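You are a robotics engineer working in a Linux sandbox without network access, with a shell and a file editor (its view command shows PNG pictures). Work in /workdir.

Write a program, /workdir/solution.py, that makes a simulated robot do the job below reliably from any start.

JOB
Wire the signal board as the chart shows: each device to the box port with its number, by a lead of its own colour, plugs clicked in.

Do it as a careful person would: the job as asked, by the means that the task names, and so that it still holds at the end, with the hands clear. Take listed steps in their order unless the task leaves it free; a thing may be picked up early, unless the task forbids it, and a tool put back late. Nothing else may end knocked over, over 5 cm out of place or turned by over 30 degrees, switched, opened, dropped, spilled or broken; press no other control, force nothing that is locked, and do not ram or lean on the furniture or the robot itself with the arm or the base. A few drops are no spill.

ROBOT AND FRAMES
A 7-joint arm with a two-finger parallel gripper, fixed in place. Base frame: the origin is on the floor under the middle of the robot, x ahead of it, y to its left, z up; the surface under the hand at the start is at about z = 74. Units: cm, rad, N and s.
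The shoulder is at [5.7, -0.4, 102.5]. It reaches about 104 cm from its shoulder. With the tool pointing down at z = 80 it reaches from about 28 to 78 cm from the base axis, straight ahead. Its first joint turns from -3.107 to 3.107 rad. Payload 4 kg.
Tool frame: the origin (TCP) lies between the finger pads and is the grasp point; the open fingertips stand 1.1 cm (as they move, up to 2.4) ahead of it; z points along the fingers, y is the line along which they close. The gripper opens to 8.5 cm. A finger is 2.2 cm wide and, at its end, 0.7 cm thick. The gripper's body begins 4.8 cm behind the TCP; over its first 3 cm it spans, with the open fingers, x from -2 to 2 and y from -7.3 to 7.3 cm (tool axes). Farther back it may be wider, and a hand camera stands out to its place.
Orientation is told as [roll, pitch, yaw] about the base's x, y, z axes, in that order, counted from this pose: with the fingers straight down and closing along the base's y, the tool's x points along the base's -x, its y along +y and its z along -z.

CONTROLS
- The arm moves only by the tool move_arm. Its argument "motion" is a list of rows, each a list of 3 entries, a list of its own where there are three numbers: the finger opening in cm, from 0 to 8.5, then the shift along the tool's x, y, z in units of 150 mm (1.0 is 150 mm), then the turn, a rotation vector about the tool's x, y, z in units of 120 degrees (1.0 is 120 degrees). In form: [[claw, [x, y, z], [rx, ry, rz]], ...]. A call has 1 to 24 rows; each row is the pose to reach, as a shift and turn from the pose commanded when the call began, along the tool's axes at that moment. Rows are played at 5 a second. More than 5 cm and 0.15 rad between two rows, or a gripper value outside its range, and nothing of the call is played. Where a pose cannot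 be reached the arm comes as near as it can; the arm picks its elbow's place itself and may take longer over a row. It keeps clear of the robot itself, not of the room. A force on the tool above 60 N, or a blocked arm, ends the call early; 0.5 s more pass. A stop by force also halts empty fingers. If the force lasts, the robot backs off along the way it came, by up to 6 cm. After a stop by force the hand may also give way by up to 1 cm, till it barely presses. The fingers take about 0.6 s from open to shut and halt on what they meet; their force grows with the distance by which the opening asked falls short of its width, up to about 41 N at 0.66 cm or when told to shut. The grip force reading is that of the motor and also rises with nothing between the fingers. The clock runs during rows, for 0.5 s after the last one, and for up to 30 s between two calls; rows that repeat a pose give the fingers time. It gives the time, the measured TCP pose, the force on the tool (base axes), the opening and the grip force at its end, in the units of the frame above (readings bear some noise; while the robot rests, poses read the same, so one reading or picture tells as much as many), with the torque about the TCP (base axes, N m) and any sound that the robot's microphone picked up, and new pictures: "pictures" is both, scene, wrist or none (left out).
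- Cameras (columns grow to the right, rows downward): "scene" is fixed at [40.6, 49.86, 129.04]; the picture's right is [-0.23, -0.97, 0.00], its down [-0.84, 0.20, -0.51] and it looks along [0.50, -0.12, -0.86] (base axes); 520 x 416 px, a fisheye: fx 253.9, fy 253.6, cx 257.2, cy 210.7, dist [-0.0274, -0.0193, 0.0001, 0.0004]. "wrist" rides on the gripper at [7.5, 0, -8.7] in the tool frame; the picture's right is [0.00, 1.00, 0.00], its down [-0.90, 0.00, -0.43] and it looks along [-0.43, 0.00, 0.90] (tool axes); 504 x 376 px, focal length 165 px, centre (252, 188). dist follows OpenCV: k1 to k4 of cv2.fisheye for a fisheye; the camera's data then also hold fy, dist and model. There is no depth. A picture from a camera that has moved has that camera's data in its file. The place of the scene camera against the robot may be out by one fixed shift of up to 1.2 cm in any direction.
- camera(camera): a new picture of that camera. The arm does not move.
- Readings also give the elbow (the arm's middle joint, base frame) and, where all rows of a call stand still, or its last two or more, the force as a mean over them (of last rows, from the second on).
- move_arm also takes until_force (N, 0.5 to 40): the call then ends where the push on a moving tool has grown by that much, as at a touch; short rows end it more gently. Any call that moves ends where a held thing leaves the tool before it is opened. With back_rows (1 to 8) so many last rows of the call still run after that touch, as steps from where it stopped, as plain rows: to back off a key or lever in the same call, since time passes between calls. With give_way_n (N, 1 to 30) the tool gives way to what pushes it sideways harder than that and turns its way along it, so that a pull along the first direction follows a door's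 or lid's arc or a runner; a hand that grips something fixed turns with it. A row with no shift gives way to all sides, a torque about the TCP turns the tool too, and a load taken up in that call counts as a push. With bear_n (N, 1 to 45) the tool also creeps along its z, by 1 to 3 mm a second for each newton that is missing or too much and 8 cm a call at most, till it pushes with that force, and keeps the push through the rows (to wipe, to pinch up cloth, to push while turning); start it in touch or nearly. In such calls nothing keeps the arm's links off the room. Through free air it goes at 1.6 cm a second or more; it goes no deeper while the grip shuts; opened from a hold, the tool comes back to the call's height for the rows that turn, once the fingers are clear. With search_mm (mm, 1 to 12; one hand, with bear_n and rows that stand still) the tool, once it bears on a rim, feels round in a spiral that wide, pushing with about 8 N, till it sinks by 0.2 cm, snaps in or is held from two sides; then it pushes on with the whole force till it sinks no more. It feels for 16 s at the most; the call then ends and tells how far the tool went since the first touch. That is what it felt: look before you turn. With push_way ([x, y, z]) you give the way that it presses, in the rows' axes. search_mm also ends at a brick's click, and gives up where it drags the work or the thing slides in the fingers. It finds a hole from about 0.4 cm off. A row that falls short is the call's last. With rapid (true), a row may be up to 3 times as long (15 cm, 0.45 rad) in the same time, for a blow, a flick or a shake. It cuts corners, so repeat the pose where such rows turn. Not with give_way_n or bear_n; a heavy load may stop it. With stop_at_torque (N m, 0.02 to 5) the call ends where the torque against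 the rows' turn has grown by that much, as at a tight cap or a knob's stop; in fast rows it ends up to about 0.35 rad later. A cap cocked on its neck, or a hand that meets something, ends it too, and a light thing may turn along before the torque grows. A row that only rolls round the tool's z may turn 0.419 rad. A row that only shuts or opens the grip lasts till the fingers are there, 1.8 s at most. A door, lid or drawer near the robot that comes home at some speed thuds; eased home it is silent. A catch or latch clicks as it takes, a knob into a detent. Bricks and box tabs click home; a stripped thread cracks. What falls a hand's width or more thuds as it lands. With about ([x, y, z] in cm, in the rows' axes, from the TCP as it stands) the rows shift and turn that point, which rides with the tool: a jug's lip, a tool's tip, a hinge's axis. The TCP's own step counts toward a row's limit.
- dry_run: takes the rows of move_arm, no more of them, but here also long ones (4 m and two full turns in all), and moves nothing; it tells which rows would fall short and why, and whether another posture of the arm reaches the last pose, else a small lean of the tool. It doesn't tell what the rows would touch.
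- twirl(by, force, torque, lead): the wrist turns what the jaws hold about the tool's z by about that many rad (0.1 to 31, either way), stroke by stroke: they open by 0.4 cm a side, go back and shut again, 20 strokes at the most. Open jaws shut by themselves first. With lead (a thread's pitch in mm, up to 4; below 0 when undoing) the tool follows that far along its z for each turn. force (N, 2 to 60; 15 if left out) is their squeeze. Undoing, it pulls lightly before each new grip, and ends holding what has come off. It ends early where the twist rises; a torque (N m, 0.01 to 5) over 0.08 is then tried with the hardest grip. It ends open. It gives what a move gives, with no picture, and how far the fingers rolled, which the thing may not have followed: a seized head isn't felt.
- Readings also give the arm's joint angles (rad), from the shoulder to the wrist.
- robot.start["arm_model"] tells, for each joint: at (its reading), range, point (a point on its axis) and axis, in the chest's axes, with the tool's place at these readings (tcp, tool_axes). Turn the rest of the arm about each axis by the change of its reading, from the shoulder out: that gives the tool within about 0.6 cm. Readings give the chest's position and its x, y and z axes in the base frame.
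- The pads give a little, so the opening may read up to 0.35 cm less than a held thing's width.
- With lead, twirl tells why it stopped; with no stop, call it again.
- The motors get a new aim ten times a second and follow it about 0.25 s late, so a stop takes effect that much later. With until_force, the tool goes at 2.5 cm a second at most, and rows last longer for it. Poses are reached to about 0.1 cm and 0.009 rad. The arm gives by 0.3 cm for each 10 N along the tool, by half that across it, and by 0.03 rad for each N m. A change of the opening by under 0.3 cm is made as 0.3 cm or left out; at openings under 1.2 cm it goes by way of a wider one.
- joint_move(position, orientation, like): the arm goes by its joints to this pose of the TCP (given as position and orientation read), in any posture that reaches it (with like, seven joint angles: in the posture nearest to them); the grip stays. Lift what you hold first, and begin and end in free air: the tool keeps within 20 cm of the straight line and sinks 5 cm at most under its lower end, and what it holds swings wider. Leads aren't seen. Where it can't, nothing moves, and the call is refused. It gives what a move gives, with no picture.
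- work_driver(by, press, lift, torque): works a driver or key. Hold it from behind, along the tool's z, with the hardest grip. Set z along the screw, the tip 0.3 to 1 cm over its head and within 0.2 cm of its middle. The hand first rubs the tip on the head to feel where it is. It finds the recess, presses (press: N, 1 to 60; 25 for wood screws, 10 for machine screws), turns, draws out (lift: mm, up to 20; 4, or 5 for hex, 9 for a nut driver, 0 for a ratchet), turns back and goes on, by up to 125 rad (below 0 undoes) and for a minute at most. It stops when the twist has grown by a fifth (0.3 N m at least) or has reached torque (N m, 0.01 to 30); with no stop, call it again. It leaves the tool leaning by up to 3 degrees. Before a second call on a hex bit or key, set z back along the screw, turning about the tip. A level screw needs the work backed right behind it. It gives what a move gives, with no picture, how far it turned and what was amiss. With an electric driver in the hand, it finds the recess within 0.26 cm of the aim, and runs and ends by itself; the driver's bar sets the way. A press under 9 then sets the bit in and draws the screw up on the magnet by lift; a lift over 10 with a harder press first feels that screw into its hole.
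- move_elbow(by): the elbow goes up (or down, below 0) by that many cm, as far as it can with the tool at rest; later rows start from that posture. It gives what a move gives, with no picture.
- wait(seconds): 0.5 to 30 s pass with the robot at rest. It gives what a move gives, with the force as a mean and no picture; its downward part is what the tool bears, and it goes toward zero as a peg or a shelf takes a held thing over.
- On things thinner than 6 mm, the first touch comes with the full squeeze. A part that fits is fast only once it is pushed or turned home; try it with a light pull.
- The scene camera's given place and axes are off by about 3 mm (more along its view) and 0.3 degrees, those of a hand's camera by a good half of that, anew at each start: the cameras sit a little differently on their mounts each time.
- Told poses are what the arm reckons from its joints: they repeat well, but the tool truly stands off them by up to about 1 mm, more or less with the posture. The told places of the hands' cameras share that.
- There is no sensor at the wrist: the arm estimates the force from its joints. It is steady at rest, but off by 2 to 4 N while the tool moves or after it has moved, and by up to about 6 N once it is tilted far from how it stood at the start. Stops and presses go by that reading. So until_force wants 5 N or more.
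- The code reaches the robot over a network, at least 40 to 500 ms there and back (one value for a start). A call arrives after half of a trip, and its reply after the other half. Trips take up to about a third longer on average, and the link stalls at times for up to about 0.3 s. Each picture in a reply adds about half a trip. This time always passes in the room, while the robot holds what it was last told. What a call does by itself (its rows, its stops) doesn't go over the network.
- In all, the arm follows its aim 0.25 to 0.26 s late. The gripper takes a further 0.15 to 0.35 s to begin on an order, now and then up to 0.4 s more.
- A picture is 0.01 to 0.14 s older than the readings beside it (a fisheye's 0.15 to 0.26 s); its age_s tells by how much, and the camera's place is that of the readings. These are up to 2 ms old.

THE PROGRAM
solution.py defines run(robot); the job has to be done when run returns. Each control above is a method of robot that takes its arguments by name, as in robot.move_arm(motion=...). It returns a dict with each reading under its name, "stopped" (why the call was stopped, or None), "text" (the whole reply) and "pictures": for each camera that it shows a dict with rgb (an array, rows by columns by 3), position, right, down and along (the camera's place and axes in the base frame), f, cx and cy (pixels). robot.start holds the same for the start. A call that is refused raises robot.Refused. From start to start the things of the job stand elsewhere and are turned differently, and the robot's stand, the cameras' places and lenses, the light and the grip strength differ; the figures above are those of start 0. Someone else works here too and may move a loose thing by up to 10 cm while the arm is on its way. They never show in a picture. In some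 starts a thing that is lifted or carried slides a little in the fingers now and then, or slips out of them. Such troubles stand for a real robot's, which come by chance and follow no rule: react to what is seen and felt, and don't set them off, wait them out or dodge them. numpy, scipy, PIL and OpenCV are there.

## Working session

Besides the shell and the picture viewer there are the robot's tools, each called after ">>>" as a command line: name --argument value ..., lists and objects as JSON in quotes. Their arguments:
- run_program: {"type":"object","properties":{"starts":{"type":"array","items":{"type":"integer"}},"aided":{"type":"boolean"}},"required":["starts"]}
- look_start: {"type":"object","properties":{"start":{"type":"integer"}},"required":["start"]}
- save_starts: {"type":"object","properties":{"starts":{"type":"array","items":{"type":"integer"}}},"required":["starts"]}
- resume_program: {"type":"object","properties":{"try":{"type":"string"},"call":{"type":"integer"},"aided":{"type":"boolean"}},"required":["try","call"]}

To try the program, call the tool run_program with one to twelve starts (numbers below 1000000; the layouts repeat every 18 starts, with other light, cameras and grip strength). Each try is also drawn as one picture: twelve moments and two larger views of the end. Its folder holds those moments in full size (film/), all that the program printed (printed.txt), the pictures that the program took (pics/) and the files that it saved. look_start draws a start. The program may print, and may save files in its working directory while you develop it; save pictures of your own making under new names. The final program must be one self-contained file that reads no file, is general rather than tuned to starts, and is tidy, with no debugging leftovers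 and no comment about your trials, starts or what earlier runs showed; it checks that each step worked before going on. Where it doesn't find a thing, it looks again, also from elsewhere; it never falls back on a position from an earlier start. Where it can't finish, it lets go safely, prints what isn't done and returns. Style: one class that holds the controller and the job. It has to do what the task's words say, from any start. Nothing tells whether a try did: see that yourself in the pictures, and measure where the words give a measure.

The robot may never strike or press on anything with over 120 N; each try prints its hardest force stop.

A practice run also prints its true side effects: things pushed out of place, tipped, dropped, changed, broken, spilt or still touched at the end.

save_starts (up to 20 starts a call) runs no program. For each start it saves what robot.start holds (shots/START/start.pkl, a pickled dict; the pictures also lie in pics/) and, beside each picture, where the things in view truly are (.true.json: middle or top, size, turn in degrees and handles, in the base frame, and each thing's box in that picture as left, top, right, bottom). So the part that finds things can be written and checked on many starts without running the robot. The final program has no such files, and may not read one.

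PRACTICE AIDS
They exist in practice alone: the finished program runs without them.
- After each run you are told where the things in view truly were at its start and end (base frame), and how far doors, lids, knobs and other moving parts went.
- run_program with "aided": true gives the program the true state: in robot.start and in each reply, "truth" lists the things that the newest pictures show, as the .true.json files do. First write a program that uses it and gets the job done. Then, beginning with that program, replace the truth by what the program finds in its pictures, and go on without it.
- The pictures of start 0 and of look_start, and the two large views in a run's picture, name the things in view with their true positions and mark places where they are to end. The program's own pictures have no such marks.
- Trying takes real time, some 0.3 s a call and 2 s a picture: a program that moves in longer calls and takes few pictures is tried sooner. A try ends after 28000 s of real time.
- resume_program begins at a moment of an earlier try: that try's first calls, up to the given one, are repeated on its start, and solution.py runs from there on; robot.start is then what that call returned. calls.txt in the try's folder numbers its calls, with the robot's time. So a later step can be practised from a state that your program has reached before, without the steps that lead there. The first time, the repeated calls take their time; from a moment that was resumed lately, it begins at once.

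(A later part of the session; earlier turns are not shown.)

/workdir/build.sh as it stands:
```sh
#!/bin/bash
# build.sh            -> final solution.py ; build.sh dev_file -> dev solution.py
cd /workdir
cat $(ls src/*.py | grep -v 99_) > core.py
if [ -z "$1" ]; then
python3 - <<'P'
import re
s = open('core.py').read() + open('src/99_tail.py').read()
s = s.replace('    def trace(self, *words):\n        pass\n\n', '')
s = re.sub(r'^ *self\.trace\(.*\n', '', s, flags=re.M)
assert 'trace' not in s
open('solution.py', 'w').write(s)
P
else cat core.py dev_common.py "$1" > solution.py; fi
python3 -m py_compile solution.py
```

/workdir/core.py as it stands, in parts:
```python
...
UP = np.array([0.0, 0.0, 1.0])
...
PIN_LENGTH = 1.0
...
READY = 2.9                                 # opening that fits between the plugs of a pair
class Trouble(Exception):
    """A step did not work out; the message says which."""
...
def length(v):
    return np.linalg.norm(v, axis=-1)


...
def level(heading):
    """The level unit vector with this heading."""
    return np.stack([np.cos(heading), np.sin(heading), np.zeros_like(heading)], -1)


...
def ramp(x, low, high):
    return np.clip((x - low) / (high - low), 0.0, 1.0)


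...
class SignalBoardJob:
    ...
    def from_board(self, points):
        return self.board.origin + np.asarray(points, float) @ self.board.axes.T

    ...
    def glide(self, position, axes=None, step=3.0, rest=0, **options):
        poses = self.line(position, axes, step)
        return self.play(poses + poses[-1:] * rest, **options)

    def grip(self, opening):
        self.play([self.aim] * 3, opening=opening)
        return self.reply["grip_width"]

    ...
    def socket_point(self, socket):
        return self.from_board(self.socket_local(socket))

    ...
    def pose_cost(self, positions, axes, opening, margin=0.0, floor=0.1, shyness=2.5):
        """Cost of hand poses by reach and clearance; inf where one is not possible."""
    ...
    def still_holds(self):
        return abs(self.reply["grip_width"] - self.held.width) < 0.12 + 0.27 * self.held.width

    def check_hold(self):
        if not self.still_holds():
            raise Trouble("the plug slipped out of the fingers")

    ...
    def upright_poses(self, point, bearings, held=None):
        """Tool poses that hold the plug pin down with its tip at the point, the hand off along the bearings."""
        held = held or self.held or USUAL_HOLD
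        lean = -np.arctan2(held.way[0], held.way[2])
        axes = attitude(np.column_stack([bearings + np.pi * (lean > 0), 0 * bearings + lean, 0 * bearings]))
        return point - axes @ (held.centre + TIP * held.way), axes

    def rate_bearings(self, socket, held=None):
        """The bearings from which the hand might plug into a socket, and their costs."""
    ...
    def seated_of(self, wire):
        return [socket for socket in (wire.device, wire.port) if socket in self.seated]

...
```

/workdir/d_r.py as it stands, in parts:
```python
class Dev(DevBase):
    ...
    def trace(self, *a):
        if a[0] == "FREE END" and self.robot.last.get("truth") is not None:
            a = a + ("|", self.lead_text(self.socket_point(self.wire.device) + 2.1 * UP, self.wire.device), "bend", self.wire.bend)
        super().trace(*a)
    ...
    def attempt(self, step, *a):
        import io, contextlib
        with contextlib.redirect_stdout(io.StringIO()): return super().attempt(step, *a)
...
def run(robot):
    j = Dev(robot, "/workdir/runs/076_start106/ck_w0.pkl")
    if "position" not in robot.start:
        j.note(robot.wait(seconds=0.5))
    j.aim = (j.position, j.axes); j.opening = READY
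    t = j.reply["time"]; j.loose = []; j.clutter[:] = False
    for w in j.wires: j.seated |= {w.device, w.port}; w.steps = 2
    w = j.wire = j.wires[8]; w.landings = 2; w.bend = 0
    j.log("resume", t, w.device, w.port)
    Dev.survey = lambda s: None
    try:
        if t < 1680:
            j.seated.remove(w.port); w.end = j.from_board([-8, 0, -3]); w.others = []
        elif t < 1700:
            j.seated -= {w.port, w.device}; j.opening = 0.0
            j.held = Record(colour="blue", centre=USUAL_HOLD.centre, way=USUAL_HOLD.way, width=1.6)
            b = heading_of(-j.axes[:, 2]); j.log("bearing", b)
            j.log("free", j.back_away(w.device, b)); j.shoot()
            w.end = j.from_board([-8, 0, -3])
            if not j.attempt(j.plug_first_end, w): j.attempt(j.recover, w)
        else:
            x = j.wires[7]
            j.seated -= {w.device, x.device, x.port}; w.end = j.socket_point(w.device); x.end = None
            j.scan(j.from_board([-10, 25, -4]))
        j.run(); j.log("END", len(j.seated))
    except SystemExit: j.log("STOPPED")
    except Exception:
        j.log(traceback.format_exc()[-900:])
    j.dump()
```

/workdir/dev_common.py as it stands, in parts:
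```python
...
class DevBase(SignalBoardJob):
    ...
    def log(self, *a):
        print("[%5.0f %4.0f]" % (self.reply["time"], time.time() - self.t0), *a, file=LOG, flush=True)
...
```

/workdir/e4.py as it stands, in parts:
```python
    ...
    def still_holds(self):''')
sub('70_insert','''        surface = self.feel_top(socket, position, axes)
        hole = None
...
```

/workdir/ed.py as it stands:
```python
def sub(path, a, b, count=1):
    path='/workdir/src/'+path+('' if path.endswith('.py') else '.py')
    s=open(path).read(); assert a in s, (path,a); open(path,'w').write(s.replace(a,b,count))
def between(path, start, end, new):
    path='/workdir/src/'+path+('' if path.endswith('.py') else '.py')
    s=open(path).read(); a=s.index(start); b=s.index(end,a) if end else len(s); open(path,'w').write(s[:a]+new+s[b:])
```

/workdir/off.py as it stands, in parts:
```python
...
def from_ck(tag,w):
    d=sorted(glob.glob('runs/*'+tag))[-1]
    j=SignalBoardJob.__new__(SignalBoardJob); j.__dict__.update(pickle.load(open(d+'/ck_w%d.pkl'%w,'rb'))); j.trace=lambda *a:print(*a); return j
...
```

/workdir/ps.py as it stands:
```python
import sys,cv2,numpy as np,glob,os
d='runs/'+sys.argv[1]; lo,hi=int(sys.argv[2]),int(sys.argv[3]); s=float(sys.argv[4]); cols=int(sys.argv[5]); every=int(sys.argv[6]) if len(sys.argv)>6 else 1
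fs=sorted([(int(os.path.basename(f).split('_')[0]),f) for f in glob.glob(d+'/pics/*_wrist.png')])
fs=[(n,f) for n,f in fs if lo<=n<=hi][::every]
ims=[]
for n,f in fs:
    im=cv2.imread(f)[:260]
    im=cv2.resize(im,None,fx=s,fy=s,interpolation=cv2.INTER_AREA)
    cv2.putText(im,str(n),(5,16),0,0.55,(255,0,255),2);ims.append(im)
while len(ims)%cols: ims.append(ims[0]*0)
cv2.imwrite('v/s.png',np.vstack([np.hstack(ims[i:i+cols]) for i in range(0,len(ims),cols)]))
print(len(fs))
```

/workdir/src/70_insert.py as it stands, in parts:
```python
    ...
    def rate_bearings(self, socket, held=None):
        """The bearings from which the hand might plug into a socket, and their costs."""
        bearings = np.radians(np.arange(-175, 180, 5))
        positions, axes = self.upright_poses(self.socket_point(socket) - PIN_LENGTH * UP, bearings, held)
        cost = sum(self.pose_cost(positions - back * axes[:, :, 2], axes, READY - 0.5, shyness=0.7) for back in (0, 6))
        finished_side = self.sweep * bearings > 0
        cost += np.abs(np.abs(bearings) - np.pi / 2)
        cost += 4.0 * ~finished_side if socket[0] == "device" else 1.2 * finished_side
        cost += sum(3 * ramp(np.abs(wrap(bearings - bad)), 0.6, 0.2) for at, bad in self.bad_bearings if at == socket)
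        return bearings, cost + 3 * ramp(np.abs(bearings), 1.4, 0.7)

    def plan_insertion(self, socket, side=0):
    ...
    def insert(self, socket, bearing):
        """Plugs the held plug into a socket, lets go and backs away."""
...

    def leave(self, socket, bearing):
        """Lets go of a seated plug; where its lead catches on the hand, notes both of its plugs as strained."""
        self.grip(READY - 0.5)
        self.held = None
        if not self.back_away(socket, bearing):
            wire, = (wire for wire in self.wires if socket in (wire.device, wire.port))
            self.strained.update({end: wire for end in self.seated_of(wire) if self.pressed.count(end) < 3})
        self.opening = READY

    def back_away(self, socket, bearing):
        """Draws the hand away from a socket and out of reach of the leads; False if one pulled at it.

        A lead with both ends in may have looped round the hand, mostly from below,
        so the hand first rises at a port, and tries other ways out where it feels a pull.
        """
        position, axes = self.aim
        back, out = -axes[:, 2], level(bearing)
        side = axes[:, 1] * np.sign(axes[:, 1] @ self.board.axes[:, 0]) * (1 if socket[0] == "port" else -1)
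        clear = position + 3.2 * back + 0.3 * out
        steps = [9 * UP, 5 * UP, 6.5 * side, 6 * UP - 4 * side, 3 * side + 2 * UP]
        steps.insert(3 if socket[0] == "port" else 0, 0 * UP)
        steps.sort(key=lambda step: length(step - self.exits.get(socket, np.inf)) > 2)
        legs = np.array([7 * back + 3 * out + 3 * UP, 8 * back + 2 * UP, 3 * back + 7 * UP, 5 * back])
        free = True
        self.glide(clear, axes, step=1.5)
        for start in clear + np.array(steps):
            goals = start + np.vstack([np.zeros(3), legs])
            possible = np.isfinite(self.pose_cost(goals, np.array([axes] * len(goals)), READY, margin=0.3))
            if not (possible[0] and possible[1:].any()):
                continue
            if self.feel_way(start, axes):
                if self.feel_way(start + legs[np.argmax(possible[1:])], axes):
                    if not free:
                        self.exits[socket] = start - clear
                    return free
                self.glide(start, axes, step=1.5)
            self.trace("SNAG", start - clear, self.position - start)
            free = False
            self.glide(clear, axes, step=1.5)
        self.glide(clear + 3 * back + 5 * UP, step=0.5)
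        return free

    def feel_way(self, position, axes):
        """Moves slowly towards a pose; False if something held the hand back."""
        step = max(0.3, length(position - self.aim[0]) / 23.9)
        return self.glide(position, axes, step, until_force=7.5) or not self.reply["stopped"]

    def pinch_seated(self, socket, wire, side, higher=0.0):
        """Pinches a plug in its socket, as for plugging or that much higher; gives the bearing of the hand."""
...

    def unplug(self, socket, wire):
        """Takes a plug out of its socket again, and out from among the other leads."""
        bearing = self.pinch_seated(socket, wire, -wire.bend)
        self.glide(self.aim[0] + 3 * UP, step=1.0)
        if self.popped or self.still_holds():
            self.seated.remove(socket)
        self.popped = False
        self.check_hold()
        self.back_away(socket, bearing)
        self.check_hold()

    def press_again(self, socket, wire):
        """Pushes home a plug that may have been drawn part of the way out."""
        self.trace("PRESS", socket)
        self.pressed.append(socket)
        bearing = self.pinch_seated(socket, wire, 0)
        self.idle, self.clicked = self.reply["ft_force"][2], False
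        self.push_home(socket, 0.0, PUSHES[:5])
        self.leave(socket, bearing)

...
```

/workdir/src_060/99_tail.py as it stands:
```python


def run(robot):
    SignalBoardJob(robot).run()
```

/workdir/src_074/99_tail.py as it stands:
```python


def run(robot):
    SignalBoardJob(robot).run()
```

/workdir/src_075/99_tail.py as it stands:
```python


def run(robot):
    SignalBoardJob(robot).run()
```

View /workdir/v/s.png

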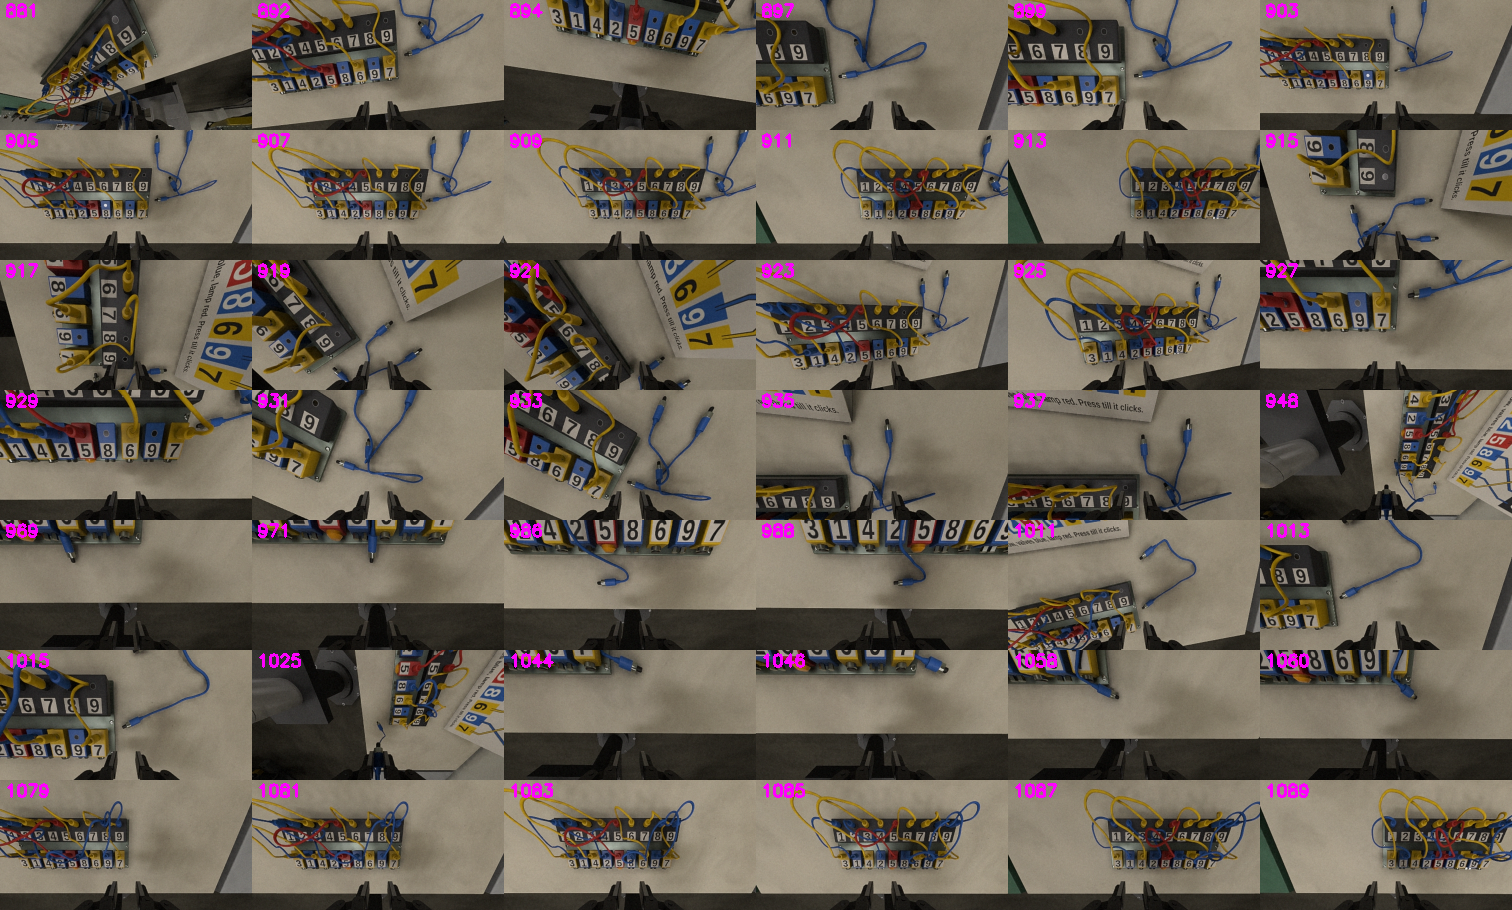

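```bash
cd /workdir; python3 - <<'P'
import cv2,numpy as np
a=cv2.imread('runs/077_start106/pics/881_wrist.png'); b=cv2.imread('runs/075_start106/pics/880_wrist.png'); c=cv2.imread('runs/075_start106/pics/870_wrist.png')
cv2.imwrite('v/e.png',cv2.resize(np.hstack([c,a,b]),None,fx=1.1,fy=1.1,interpolation=cv2.INTER_CUBIC))
P
grep -c SNAG runs/074_start*/log.txt | tr '\n' ' '; grep -h "play failed" runs/074_start*/log.txt | grep "out of reach" | cut -c1-200 | head -20
```

```text
runs/074_start84/log.txt:0 runs/074_start85/log.txt:0 runs/074_start86/log.txt:0 runs/074_start87/log.txt:0 runs/074_start88/log.txt:0 runs/074_start89/log.txt:0 runs/074_start90/log.txt:0 runs/074_start91/log.txt:0 runs/074_start92/log.txt:0 runs/074_start93/log.txt:0 runs/074_start94/log.txt:0 runs/074_start95/log.txt:0 [ 1575 1657] play failed: [58.01  7.29 83.12] [ 0.02  1.33 -0.2   0.43 -0.01  2.05 -0.31] ['out of reach, approached as far as the arm can: row 2 (row 2: joint 6 at its end (1 is at the shoulder); sho
[ 1576 1658] play failed: [58.07  7.28 83.61] [ 0.01  1.32 -0.2   0.45 -0.01  2.04 -0.31] ['out of reach, approached as far as the arm can: row 2 (row 2: joint 6 at its end (1 is at the shoulder); sho
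[  825 1006] play failed: [62.29 22.43 82.93] [ 0.15  1.47  0.14  0.09 -0.66  2.06 -0.9 ] ['out of reach, approached as far as the arm can: row 2 (row 2: joint 6 at its end (1 is at the shoulder); sho
[  826 1008] play failed: [62.37 22.22 83.41] [ 0.15  1.47  0.13  0.09 -0.66  2.07 -0.9 ] ['out of reach, approached as far as the arm can: row 2 (row 2: joint 6 at its end (1 is at the shoulder); sho
```

View /workdir/v/e.png

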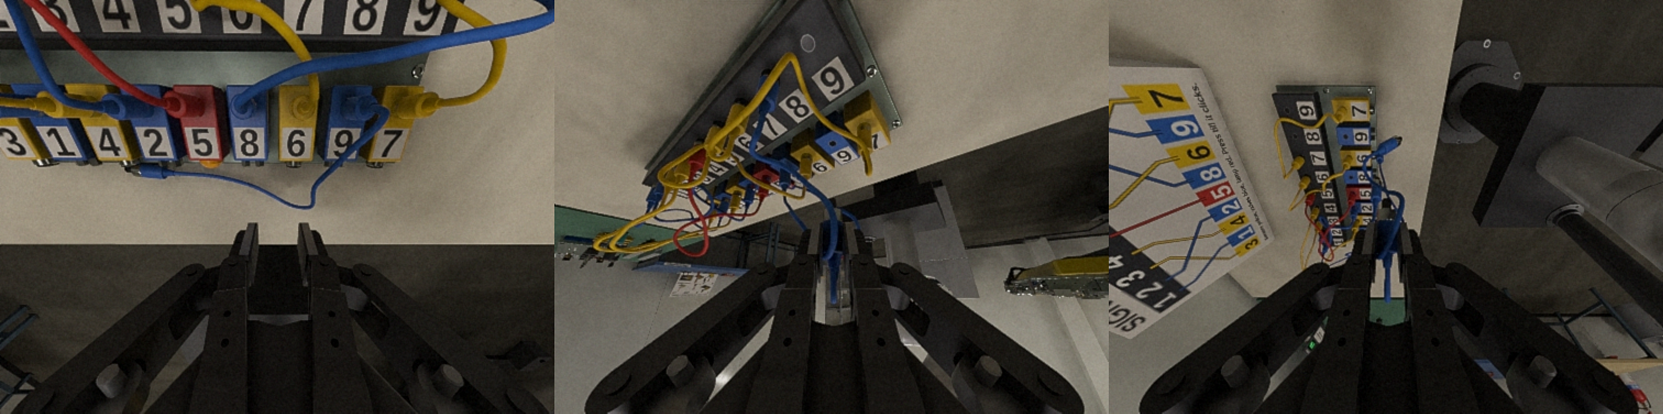

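```bash
cd /workdir; cat > t_b.py <<'P'
from off import *
j=from_ck('076_start106',0)
for w in j.wires: j.seated |= {w.device,w.port}
w=j.wires[8]; j.seated-={w.device,w.port}
b,c=j.rate_bearings(w.device)
positions, axes = j.upright_poses(j.socket_point(w.device) - PIN_LENGTH * UP, b)
far=j.pose_cost(positions+6*UP-10.2*axes[:,:,2]+3.3*level(b),axes,READY,shyness=0)
far2=j.pose_cost(positions+10*UP-6.2*axes[:,:,2],axes,READY,shyness=0)
for x in zip(np.degrees(b),c,far,far2):
    if np.isfinite(x[1]) and round(x[0])%10==5 : print(np.array(x))
P
python3 t_b.py; python3 ps.py 075_start106 814 880 0.75 4
```

```text
[-155.     11.12    0.55    0.35]
[-145.      9.72    0.18    0.07]
[-35.    10.66    inf    inf]
[25.    9.03   inf   inf]
[35.    8.96   inf   inf]
[145.     7.38   0.68   0.45]
12
```

```bash
cd /workdir; python3 - <<'P'
from ed import *
sub('70_insert','''        return bearings, cost + 3 * ramp(np.abs(bearings), 1.4, 0.7)
''','''        return bearings, cost + np.interp(np.abs(bearings), [0.7, 0.95, 1.4], [9, 2, 0])
''')
between('70_insert','''    def leave(self''','''    def feel_way''','''    def leave(self, socket, bearing):
        """Lets go of a seated plug; where its lead catches on the hand, notes both of its plugs as strained."""
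        self.grip(READY - 0.5)
        self.held = None
        out, pulls = self.back_away(socket, bearing, 6)
        if not out:
            self.glide(self.aim[0] - 3 * self.axes[:, 2] + 5 * UP, step=0.5)
        if pulls:
            wire, = (wire for wire in self.wires if socket in (wire.device, wire.port))
            self.note_strain(wire)
        self.opening = READY

    def note_strain(self, wire):
        self.strained.update({end: wire for end in self.seated_of(wire) if self.pressed.count(end) < 3})

    def back_away(self, socket, bearing, tries):
        """Draws the hand from a socket; gives whether it got out of the leads' reach, and how often one pulled at it.

        A lead with both ends in may have looped round the hand, mostly from below,
        so the hand first rises at a port, and tries other ways out where it feels a pull.
        """
        position, axes = self.aim
        back, out = -axes[:, 2], level(bearing)
        side = axes[:, 1] * np.sign(axes[:, 1] @ self.board.axes[:, 0]) * (1 if socket[0] == "port" else -1)
        clear = position + 3.2 * back + 0.3 * out
        steps = [9 * UP, 5 * UP, 6.5 * side, 6 * UP - 4 * side, 3 * side + 2 * UP]
        steps.insert(3 if socket[0] == "port" else 0, 0 * UP)
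        steps.sort(key=lambda step: length(step - self.exits.get(socket, np.inf)) > 2)
        legs = np.array([7 * back + 3 * out + 3 * UP, 8 * back + 2 * UP, 3 * back + 7 * UP, 5 * back])
        pulls = 0
        self.glide(clear, axes, step=1.5)
        for start in clear + np.array(steps):
            goals = start + np.vstack([np.zeros(3), legs])
            possible = np.isfinite(self.pose_cost(goals, np.array([axes] * len(goals)), READY, margin=0.3))
            if pulls == tries or not (possible[0] and possible[1:].any()):
                continue
            if self.feel_way(start, axes):
                if self.feel_way(start + legs[np.argmax(possible[1:])], axes):
                    if pulls:
                        self.exits[socket] = start - clear
                    return True, pulls
                self.glide(start, axes, step=1.5)
            self.trace("SNAG", start - clear, self.position - start)
            pulls += 1
            self.glide(clear, axes, step=1.5)
        return False, pulls

''')
between('70_insert','''    def unplug(self''','''    def press_again''','''    def unplug(self, socket, wire):
        """Takes a plug out of its socket and from among the leads; puts it back if the fingers have caught one."""
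        bearing = self.pinch_seated(socket, wire, -wire.bend)
        lifted = self.aim[0] + 3 * UP
        self.glide(lifted, step=1.0)
        if self.popped or self.still_holds():
            self.seated.remove(socket)
        self.popped = False
        self.check_hold()
        out, pulls = self.back_away(socket, bearing, 2)
        self.check_hold()
        if pulls and not out:
            self.bad_bearings += [(socket, bearing)] * 2
            self.glide(lifted, step=1.5)
            self.insert(socket, bearing)
            raise Trouble("another lead was caught in the fingers")

''')
P
python3 - <<'P'
s=open('/workdir/d_r.py').read()
a=s.index('            j.log("free"'); b=s.index('        else:\n            x = j.wires[7]')
s=s[:a]+'''            w.end = j.from_board([-8, 0, -3]); j.popped = False; w.moves = 4
            j.seated.add(w.device); real = j.pinch_seated
            def fake(*a):
                j.pinch_seated = real; j.aim = (j.aim[0] - 3 * UP, j.aim[1]); g = j.glide
                def once(p, **k):
                    j.glide = g; j.aim = (j.position, j.axes)
                j.glide = once
                return b
            j.pinch_seated = fake
            j.popped = True
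            if not j.attempt(j.land_again, w, w.device): j.attempt(j.recover, w)
'''+s[b:]
open('/workdir/d_r.py','w').write(s)
P
./build.sh d_r.py; sed -n '/def turn_neighbour/,$p' src/70_insert.py
```

```text
    def turn_neighbour(self, socket):
        """Turns a plug of the lead that passes nearest to a blocked socket, so that its cable takes another course."""
        point = self.socket_point(socket)
        ends = [(segment_distance(point, self.socket_point(wire.device), self.socket_point(wire.port))
                 + 0.2 * length(self.socket_point(end) - point) + 1.5 * self.turned.count(end), end, wire)
                for wire in self.wires if len(self.seated_of(wire)) == 2 for end in self.seated_of(wire)]
        if not ends:
            return
        _, end, wire = min(ends, key=lambda entry: entry[0])
        self.turned.append(end)
        bearing = self.pinch_seated(end, wire, 0, higher=0.6)
        self.seated.remove(end)
        arcs = []
        for way in (1, -1):
            bearings = bearing + way * np.radians(np.arange(0, 101, 5))
            positions, axes = self.upright_poses(self.socket_point(end) - PIN_LENGTH * UP, bearings)
            possible = np.isfinite(sum(self.pose_cost(positions - back * axes[:, :, 2], axes, READY)
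                                       for back in (0, 6)))
            possible &= self.awkwardness(self.follow(self.joints, positions[None], axes[None])[0][0]) < 3
            arcs.append(list(zip(bearings, positions, axes))[:max(1, np.cumprod(possible).sum())])
        self.seated.add(end)
        bearings, positions, axes = zip(*max(arcs, key=len))
        self.trace("TURN", end, np.degrees([bearings[0], bearings[-1]]))
        self.play(list(zip(positions, axes)), until_force=15)
        self.leave(end, bearings[-1])
```

>>> resume_program --try "075_start106" --call 815 --aided true

```text
start 106: the program ran to its end; ended at 2952 s after 611 calls; force stops 0; side effects: none; picture: runs/078_start106/film.png
truly, at the start (base frame, cm): yellow lead middle [62.0, 43.5, 74.3]; yellow plug middle [60.3, 33.5, 74.8], turned 100.0 degrees; yellow plug middle [63.7, 33.5, 74.8], turned 161.0 degrees; blue lead middle [40.5, 43.4, 74.3]; blue plug middle [43.6, 33.9, 74.8], turned 74.0 degrees; blue plug middle [46.6, 35.4, 74.8], turned 179.0 degrees; yellow lead middle [73.8, 41.5, 74.3]; yellow plug middle [70.8, 31.9, 74.8], turned 102.0 degrees; yellow plug middle [74.2, 31.4, 74.8], turned 152.0 degrees; blue lead middle [51.7, 42.1, 74.3]; blue plug middle [51.3, 32.0, 74.8], turned 54.0 degrees; blue plug middle [54.7, 32.4, 74.8], turned 159.0 degrees; red lead middle [39.7, -1.6, 74.3]; red plug middle [37.4, 8.1, 74.8], turned -135.0 degrees; red plug middle [40.8, 8.1, 74.8], turned -72.0 degrees; blue lead middle [62.0, -29.6, 74.3]
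truly, at the end (base frame, cm): yellow lead middle [58.5, 16.9, 86.5]; yellow plug middle [51.3, 15.4, 79.6], turned 147.0 degrees; yellow plug middle [60.3, 11.2, 79.6], turned -50.0 degrees; blue lead middle [56.2, 25.3, 82.4]; blue plug middle [51.2, 19.6, 79.6], turned 87.0 degrees; blue plug middle [60.3, 23.8, 79.6], turned -60.0 degrees; yellow lead middle [56.4, 3.9, 82.0]; yellow plug middle [51.2, -1.4, 79.6], turned 119.0 degrees; yellow plug middle [60.3, 2.8, 79.6], turned -47.0 degrees; blue lead middle [56.6, 13.8, 83.4]; blue plug middle [51.3, 11.3, 79.6], turned 143.0 degrees; blue plug middle [60.3, 19.6, 79.6], turned -68.0 degrees; red lead middle [56.0, 11.0, 85.9]; red plug middle [51.3, 7.0, 79.6], turned -93.0 degrees; red plug middle [60.3, 7.1, 79.6], turned -71.0 degrees; blue lead middle [57.2, -0.1, 83.5]
Every device is wired to its port.
```

```bash
cd /workdir; grep -v "measured\|closing\|hanging" runs/078_start106/log.txt | cut -c1-190 | head -90
```

```text
[ 1692    0] HEARD pop call 26
[ 1692    0] resume 1692.0 ('device', 7) ('port', 8)
[ 1692    0] bearing -0.6063836189583474
[ 1693    4] insertion ('device', 7) 145.0 7.38 #-1
[ 1698   17] HEARD pop, pop call 28
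[ 1706   31] HANGS 0.77 [-2. -1.] [-10.7 -18.6   2.5] #0
[ 1728   73] PECKS ('device', 7) 0.36 [-0.03, -0.23] [-0.25  0.  ] 6 #0
[ 1732   80] PUSH True -0.55/6 -1.10/11 [-0.07  0.03] [-0.08  0.05] #0
[ 1742   93] survey [51.2   7.01 77.98] 0
[ 1750  102] FREE END [-10.7 -18.6] (array([ -7.95, -16.62,   0.95]), array([146.  ,  -6.65]), False) | unseen bend 0 #2
[ 1750  102] TROUBLE a plug was heard to come out #2
[ 1768  117] EMPTY ('device', 5) #8
[ 1768  117] EMPTY ('port', 7) #8
[ 1768  117] looked #8
[ 1774  124] FREE END [ -7.95 -16.62] (array([ -7.91, -16.66,   1.08]), array([146.02,  -9.2 ]), False) | unseen bend 0 #10
[ 1786  132] grip 1.53 24.0 [-0.04 -0.03  2.02] [ 1. -0.  0.] 13.96 [145.91  -9.17  -0.11] #10
[ 1797  150] set down [-10.07  -7.49  -2.52] 96.64 0.0 1.43 #10
[ 1803  161] FREE END [-10.07  -7.49] (array([-10.53,  -9.69,   0.8 ]), array([118.44,  -0.  ]), True) | unseen bend 0 #12
[ 1818  175] grip 1.55 23.3 [0.49 0.07 1.94] [-0.8  -0.01  0.61] -1.39 [-61.4  -37.3   -0.29] #12
[ 1820  178] insertion ('port', 8) -95.0 0.61 #12
[ 1837  212] PECKS ('port', 8) -0.47 [-0.3] [0. 0.] 6 #12
[ 1840  216] PUSH True -0.55/7 -1.07/9 [ 0.02 -0.02] [ 0.03 -0.04] #12
[ 1855  226] insertion ('device', 5) 145.0 6.01 #12
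[ 1870  241] cable -0.32 12.25 0.25 0.3 inf #16
[ 1881  263] grip 1.53 23.5 [-0.91  0.05  2.16] [-0.71 -0.01 -0.7 ] 14.58 [ 6.11 41.08  0.4 ] #16
[ 1882  268] across #16
[ 1885  276] HEARD pop, thud call 120
[ 1902  295] EMPTY ('device', 7) #22
[ 1902  295] looked #22
[ 1902  296] insertion ('device', 5) 145.0 6.01 #22
[ 1983  374] cable -0.26 10.75 -1.38 1.3 inf #45
[ 1995  382] grip 1.55 23.6 [-1.67  0.04  0.97] [ 0.58 -0.    0.82] 10.1 [178.62  -1.32  11.52] #45
[ 1996  384] across #45
[ 2016  422] set down [  0.1 -30.   -3.2] 60.0 0.0 3.34 #45
[ 2016  423] insertion ('device', 5) 145.0 6.01 #45
[ 2037  441] grip 1.55 23.7 [-0.57 -0.01  1.59] [0.47 0.   0.88] -2.4 [69.19 36.67  0.11] #48
[ 2038  443] insertion ('device', 5) 150.0 5.9 #48
[ 2049  459] HANGS 0.8 [-1.25 -1.25] [-10.7 -12.2   2.5] #49
[ 2066  485] PECKS ('device', 5) -0.05 [-0.29] [0. 0.] 6 #49
[ 2070  493] PUSH True -0.55/9 -0.73/17 -1.11/12 [ 0.1  -0.05] [ 0.1  -0.05] #49
[ 2087  510] FREE END [-10.7 -12.2] (array([ -6.44, -14.72,   0.8 ]), array([-97.61,  -0.  ]), None) | unseen bend 0 #51
[ 2093  514] cable 0.08 4.75 -0.38 1.3 inf #53
[ 2093  514] insertion ('device', 5) 145.0 6.01 #53
[ 2104  521] grip 1.55 23.8 [-0.41 -0.02  1.95] [0.64 0.   0.76] 0.0 [144.99 -40.11   0.11] #53
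[ 2105  523] HEARD pop call 237
[ 2113  532] insertion ('device', 5) 145.0 5.89 #53
[ 2121  541] HANGS 0.88 [-1.25 -0.25] [-12.2 -15.2   2.5] #54
[ 2138  562] PECKS ('device', 5) 0.07 [-0.26] [0. 0.] 6 #54
[ 2142  567] PUSH True -0.50/8 -0.70/18 -0.99/10 [-0. -0.] [-0.05  0.05] #54
[ 2160  580] FREE END [-12.2 -15.2] (array([ -6.37, -14.85,   0.8 ]), array([-95.74,   0.  ]), None) | unseen bend 0 #56
[ 2165  584] cable 0.04 4.75 -0.38 1.3 inf #58
[ 2165  584] insertion ('device', 5) 145.0 9.01 #58
[ 2176  594] grip 1.55 24.2 [-0.35 -0.02  1.92] [0.64 0.   0.77] 0.0 [145.16 -39.82  -0.  ] #58
[ 2177  597] HEARD pop call 271
[ 2184  608] insertion ('device', 5) 160.0 7.74 #58
[ 2193  621] HANGS 0.88 [-1.25  0.25] [ -9.2 -10.2   2.5] #59
[ 2210  651] PECKS ('device', 5) -0.01 [-0.28] [0. 0.] 6 #59
[ 2213  656] PUSH True -0.51/8 -1.10/9 [-0.01  0.02] [0.   0.03] #59
[ 2231  672] FREE END [ -9.2 -10.2] (array([ -6.43, -11.74,   0.8 ]), array([-98.57,  -0.  ]), None) | unseen bend 0 #61
[ 2238  679] cable -0.02 4.0 -0.25 0.3 inf #63
[ 2238  680] insertion ('device', 5) -150.0 10.99 #63
[ 2250  693] grip 1.55 23.7 [-0.45  0.03  1.83] [ 0.65 -0.    0.76] 0.0 [-150.26  -40.39   -0.29] #63
[ 2252  696] HEARD pop call 305
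[ 2259  711] insertion ('device', 5) -150.0 10.94 #63
[ 2268  726] HANGS 0.74 [1.   0.25] [-7.2  8.8  2.5] #64
[ 2285  761] PECKS ('device', 5) 0.09 [-0.42] [0. 0.] 6 #64
[ 2288  768] PUSH True -0.58/10 -1.07/9 [0.   0.02] [0.02 0.  ] #64
[ 2314  802] FREE END [-7.2  8.8] (array([-2.51,  4.51,  5.43]), array([-130.2 ,  -23.15]), True) | unseen bend 0 #68
[ 2326  814] MET [0.1  0.   0.69] [-0.06 -0.07  1.  ] [-1.5 -2.6  0.3] stopped in row 5: the force on the tool changed by as much as was asked; the commanded pose now lies on the row's line,
[ 2326  814] TROUBLE the fingers met something beside the plug #68
[ 2334  827] FREE END [-2.51  4.51] (array([-1.13,  3.34,  4.85]), array([-49.16,   2.24]), None) | unseen bend 0 #70
[ 2341  834] cable -0.15 7.0 -0.38 0.8 inf #72
[ 2341  835] insertion ('device', 5) 145.0 11.55 #72
[ 2352  849] grip 1.55 23.8 [-0.42 -0.01  1.93] [ 0.65 -0.    0.76] 0.0 [144.71 -40.28  -0.23] #72
[ 2353  852] HEARD pop call 351
[ 2361  867] insertion ('device', 5) 145.0 11.44 #72
[ 2369  884] HANGS 0.83 [0.25 1.5 ] [-8.7 -8.2  2.5] #73
[ 2384  918] PECKS ('device', 5) 0.11 [-0.33] [0. 0.] 6 #73
[ 2387  925] PUSH True -0.58/7 -1.11/12 [-0.02 -0.01] [-0.   -0.02] #73
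[ 2405  950] FREE END [-8.7 -8.2] (array([-6.1 , -7.24,  1.4 ]), array([-98.97, -23.85]), None) | unseen bend 0 #75
[ 2411  957] cable 0.08 4.0 1.25 1.3 inf #77
[ 2411  957] insertion ('device', 5) -150.0 13.99 #77
[ 2422  972] grip 1.55 23.5 [-0.43 -0.05  1.91] [ 0.65 -0.    0.76] 0.0 [-150.09  -40.39   -0.11] #77
[ 2423  975] HEARD pop call 383
[ 2431  993] insertion ('device', 5) -150.0 13.93 #77
[ 2440 1010] HANGS 0.85 [ 1.75 -2.75] [-10.2   3.8   2.5] #78
[ 2458 1051] PECKS ('device', 5) 0.08 [-0.26] [0. 0.] 6 #78
[ 2461 1058] PUSH True -0.50/8 -0.70/16 -1.08/12 [-0.01  0.05] [0.02 0.06] #78
[ 2479 1080] FREE END [-10.2   3.8] (array([-6.3 ,  0.55,  0.8 ]), array([-89.66,  -0.  ]), None) | unseen bend 0 #80
[ 2485 1087] cable 0.22 4.75 -0.38 1.3 inf #82
```

```bash
cd /workdir; ls; ls src src_075; wc -l solution.py src_075/final.txt; cat build.sh; diff -r src src_075 | head -300
```

```text
__pycache__
bn.py
build.sh
core.py
d_a.py
d_b.py
d_c.py
d_g.py
d_j.py
d_j2.py
d_k.py
d_l.py
d_p.py
d_q.py
d_r.py
d_s.py
d_survey.py
d_t.py
d_u.py
d_v.py
d_w.py
d_x.py
d_z.py
dev_common.py
e1.py
e2.py
e3.py
e4.py
ed.py
endv.py
fails.py
fall.py
geo.py
hv.py
lg.sh
lib.py
ls_land.py
mk.sh
mkj.py
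mkq.sh
mkr.py
mkw.sh
off.py
pics
ps.py
runs
sc.py
sheet.py
shots
shots.py
sm.py
sock.py
solution.py
src
src_036
src_038b
src_044
src_050
src_060
src_074
src_075
start0
t_b.py
t_cal.py
t_chk.py
t_chk2.py
t_chk3.py
t_e.py
t_g.py
t_h.py
t_h2.py
t_h3.py
t_ins.py
t_ins2.py
t_land.py
t_m.py
t_pic.py
t_plug.py
t_reach.py
t_set.py
t_smoke.py
t_sock.py
t_surv.py
unused.py
v
view.py
zs.py
src:
00_head.py
10_kin.py
20_motion.py
30_pictures.py
40_board.py
50_plugs.py
60_grasp.py
70_insert.py
80_job.py
99_tail.py

src_075:
00_head.py
10_kin.py
20_motion.py
30_pictures.py
40_board.py
50_plugs.py
60_grasp.py
70_insert.py
80_job.py
99_tail.py
final.txt
  2236 solution.py
  2027 src_075/final.txt
  4263 total
#!/bin/bash
# build.sh            -> final solution.py ; build.sh dev_file -> dev solution.py
cd /workdir
cat $(ls src/*.py | grep -v 99_) > core.py
if [ -z "$1" ]; then
python3 - <<'P'
import re
s = open('core.py').read() + open('src/99_tail.py').read()
s = s.replace('    def trace(self, *words):\n        pass\n\n', '')
s = re.sub(r'^ *self\.trace\(.*\n', '', s, flags=re.M)
assert 'trace' not in s
open('solution.py', 'w').write(s)
P
else cat core.py dev_common.py "$1" > solution.py; fi
python3 -m py_compile solution.py
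diff -r src/60_grasp.py src_075/60_grasp.py
222,226c222,223
<     def draw_aside(self, plug, anchor=None):
<         """Draws a plug that is hard to get at into the open by its cable; gives its new place, or None if it can't.
< 
<         It is drawn towards the anchor, the socket that holds the lead's other plug, rather than away from it.
<         """
---
>     def draw_aside(self, plug):
>         """Draws a plug that is hard to get at into the open by its cable; gives its new place, or None if it can't."""
235,236d231
<         if anchor:
<             cost += np.maximum(shifts @ unit(plug.centre - self.socket_point(anchor)), 0)
303,307c298,299
<     def lay_within_reach(self, styles, bend, trailing=False):
<         """Lays a loose lead's plug on a free spot where it can be taken for plugging; gives that spot.
< 
<         A lead that trails over the table's edge is taken well in from it.
<         """
---
>     def lay_within_reach(self, styles, bend):
>         """Lays a loose lead's plug on a free spot where it can be taken for plugging; gives that spot."""
318,319c310
<                 + 15 * trailing * ramp(u, self.edge + 24, self.edge + 10)
<                 + sum(12 * ramp(self.to_board(spots)[:, 0], self.edge + 11, self.edge - 3) ** 2
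---
>                 + sum(4 * ramp(self.to_board(spots)[:, 0], self.edge + 11, self.edge - 3) ** 2 * 3
diff -r src/70_insert.py src_075/70_insert.py
19c19
<         return bearings, cost + np.interp(np.abs(bearings), [0.7, 0.95, 1.4], [9, 2, 0])
---
>         return bearings, cost + 3 * ramp(np.abs(bearings), 1.4, 0.7)
269,272c269
<         out, pulls = self.back_away(socket, bearing, 6)
<         if not out:
<             self.glide(self.aim[0] - 3 * self.axes[:, 2] + 5 * UP, step=0.5)
<         if pulls:
---
>         if not self.back_away(socket, bearing):
274c271
<             self.note_strain(wire)
---
>             self.strained.update({end: wire for end in self.seated_of(wire) if self.pressed.count(end) < 3})
277,281c274,275
<     def note_strain(self, wire):
<         self.strained.update({end: wire for end in self.seated_of(wire) if self.pressed.count(end) < 3})
< 
<     def back_away(self, socket, bearing, tries):
<         """Draws the hand from a socket; gives whether it got out of the leads' reach, and how often one pulled at it.
---
>     def back_away(self, socket, bearing):
>         """Draws the open fingers off a seated plug and out of reach of the leads; False if one pulled at the hand.
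294c288
<         pulls = 0
---
>         free = True
299c293
<             if pulls == tries or not (possible[0] and possible[1:].any()):
---
>             if not (possible[0] and possible[1:].any()):
303c297
<                     if pulls:
---
>                     if not free:
305c299
<                     return True, pulls
---
>                     return free
308c302
<             pulls += 1
---
>             free = False
310c304,305
<         return False, pulls
---
>         self.glide(clear + 3 * back + 5 * UP, step=0.5)
>         return free
333,336c328,330
<         """Takes a plug out of its socket and from among the leads; puts it back if the fingers have caught one."""
<         bearing = self.pinch_seated(socket, wire, -wire.bend)
<         lifted = self.aim[0] + 3 * UP
<         self.glide(lifted, step=1.0)
---
>         """Takes a plug out of its socket again."""
>         self.pinch_seated(socket, wire, -wire.bend)
>         self.glide(self.aim[0] + 3 * UP, step=1.0)
341,347d334
<         out, pulls = self.back_away(socket, bearing, 2)
<         self.check_hold()
<         if pulls and not out:
<             self.bad_bearings += [(socket, bearing)] * 2
<             self.glide(lifted, step=1.5)
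<             self.insert(socket, bearing)
<             raise Trouble("another lead was caught in the fingers")
diff -r src/80_job.py src_075/80_job.py
147c147
<         """The measured second plug of a lead that has one end in the anchor socket, and its grasp, if it has one."""
---
>         """The measured second plug of a lead that has one end in the anchor socket, and a grasp for it."""
159c159,166
<         return self.search(wire, places, rate)
---
>         plug, grasp = self.search(wire, places, rate)
>         if grasp:
>             return plug, grasp
>         if self.hangs_over_edge(wire.end):
>             wire.inwards = min(wire.inwards + 2.7, 3.5)
>         else:
>             wire.inwards = wire.inwards - 1.5 if wire.inwards > -1 else 1.5
>         return None, None
166,169c173,174
<         trailing = not self.bend_of(plug) and (self.hangs_over_edge(plug.centre)
<                                                or self.to_board(plug.centre - 10 * plug.way)[0] < self.edge)
<         awkward = grasp and ((wire.moves < 3 and grasp.cost > 10) or (wire.moves == 0 and plug.score < 0.8))
<         if grasp is None or self.missed(plug) >= 2 or (awkward and not trailing):
---
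>         if (grasp is None or self.missed(plug) >= 2 or (wire.moves < 3 and grasp.cost > 10)
>                 or (wire.moves == 0 and plug.score < 0.8)):
183c188
<             wire.end, wire.moves = self.lay_within_reach(wire.styles, wire.bend, trailing), wire.moves + 1
---
>             wire.end, wire.moves = self.lay_within_reach(wire.styles, wire.bend), wire.moves + 1
196,205d200
<     def land_again(self, wire, anchor):
<         """Unplugs a lead whose free end is lost or of no use as it lies, and stands that end at another place."""
<         if self.hangs_over_edge(wire.end):
<             wire.inwards = min(wire.inwards + 2.7, 3.5)
<         elif wire.moves < 4:
<             wire.inwards = wire.inwards - 1.5 if wire.inwards > -1 else 1.5
<         self.forgive(wire.end)
<         self.unplug(anchor, wire)
<         self.plug_first_end(wire)
< 
222,230c217,221
<         self.trace("FREE END", self.to_board(wire.end)[:2], plug and (self.to_board(plug.centre) + [0, 0, 4], np.degrees([heading_of(plug.way), np.arcsin(plug.way[2])]), grasp and grasp.for_plugging))
<         if plug:
<             wire.end, wire.moves = plug.centre, wire.moves + 1
<         if grasp is None:
<             place = plug and self.draw_aside(plug, anchor)
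<             if place is None:
<                 self.land_again(wire, anchor)
<             else:
<                 wire.end = place
---
>         self.trace("FREE END", self.to_board(wire.end)[:2], plug and (self.to_board(plug.centre) + [0, 0, 4], np.degrees([heading_of(plug.way), np.arcsin(plug.way[2])]), grasp.for_plugging))
>         if plug is None:
>             self.forgive(wire.end)
>             self.unplug(anchor, wire)
>             self.plug_first_end(wire)
231a223
>         wire.end, wire.moves = plug.centre, wire.moves + 1
Only in src_075: final.txt
```

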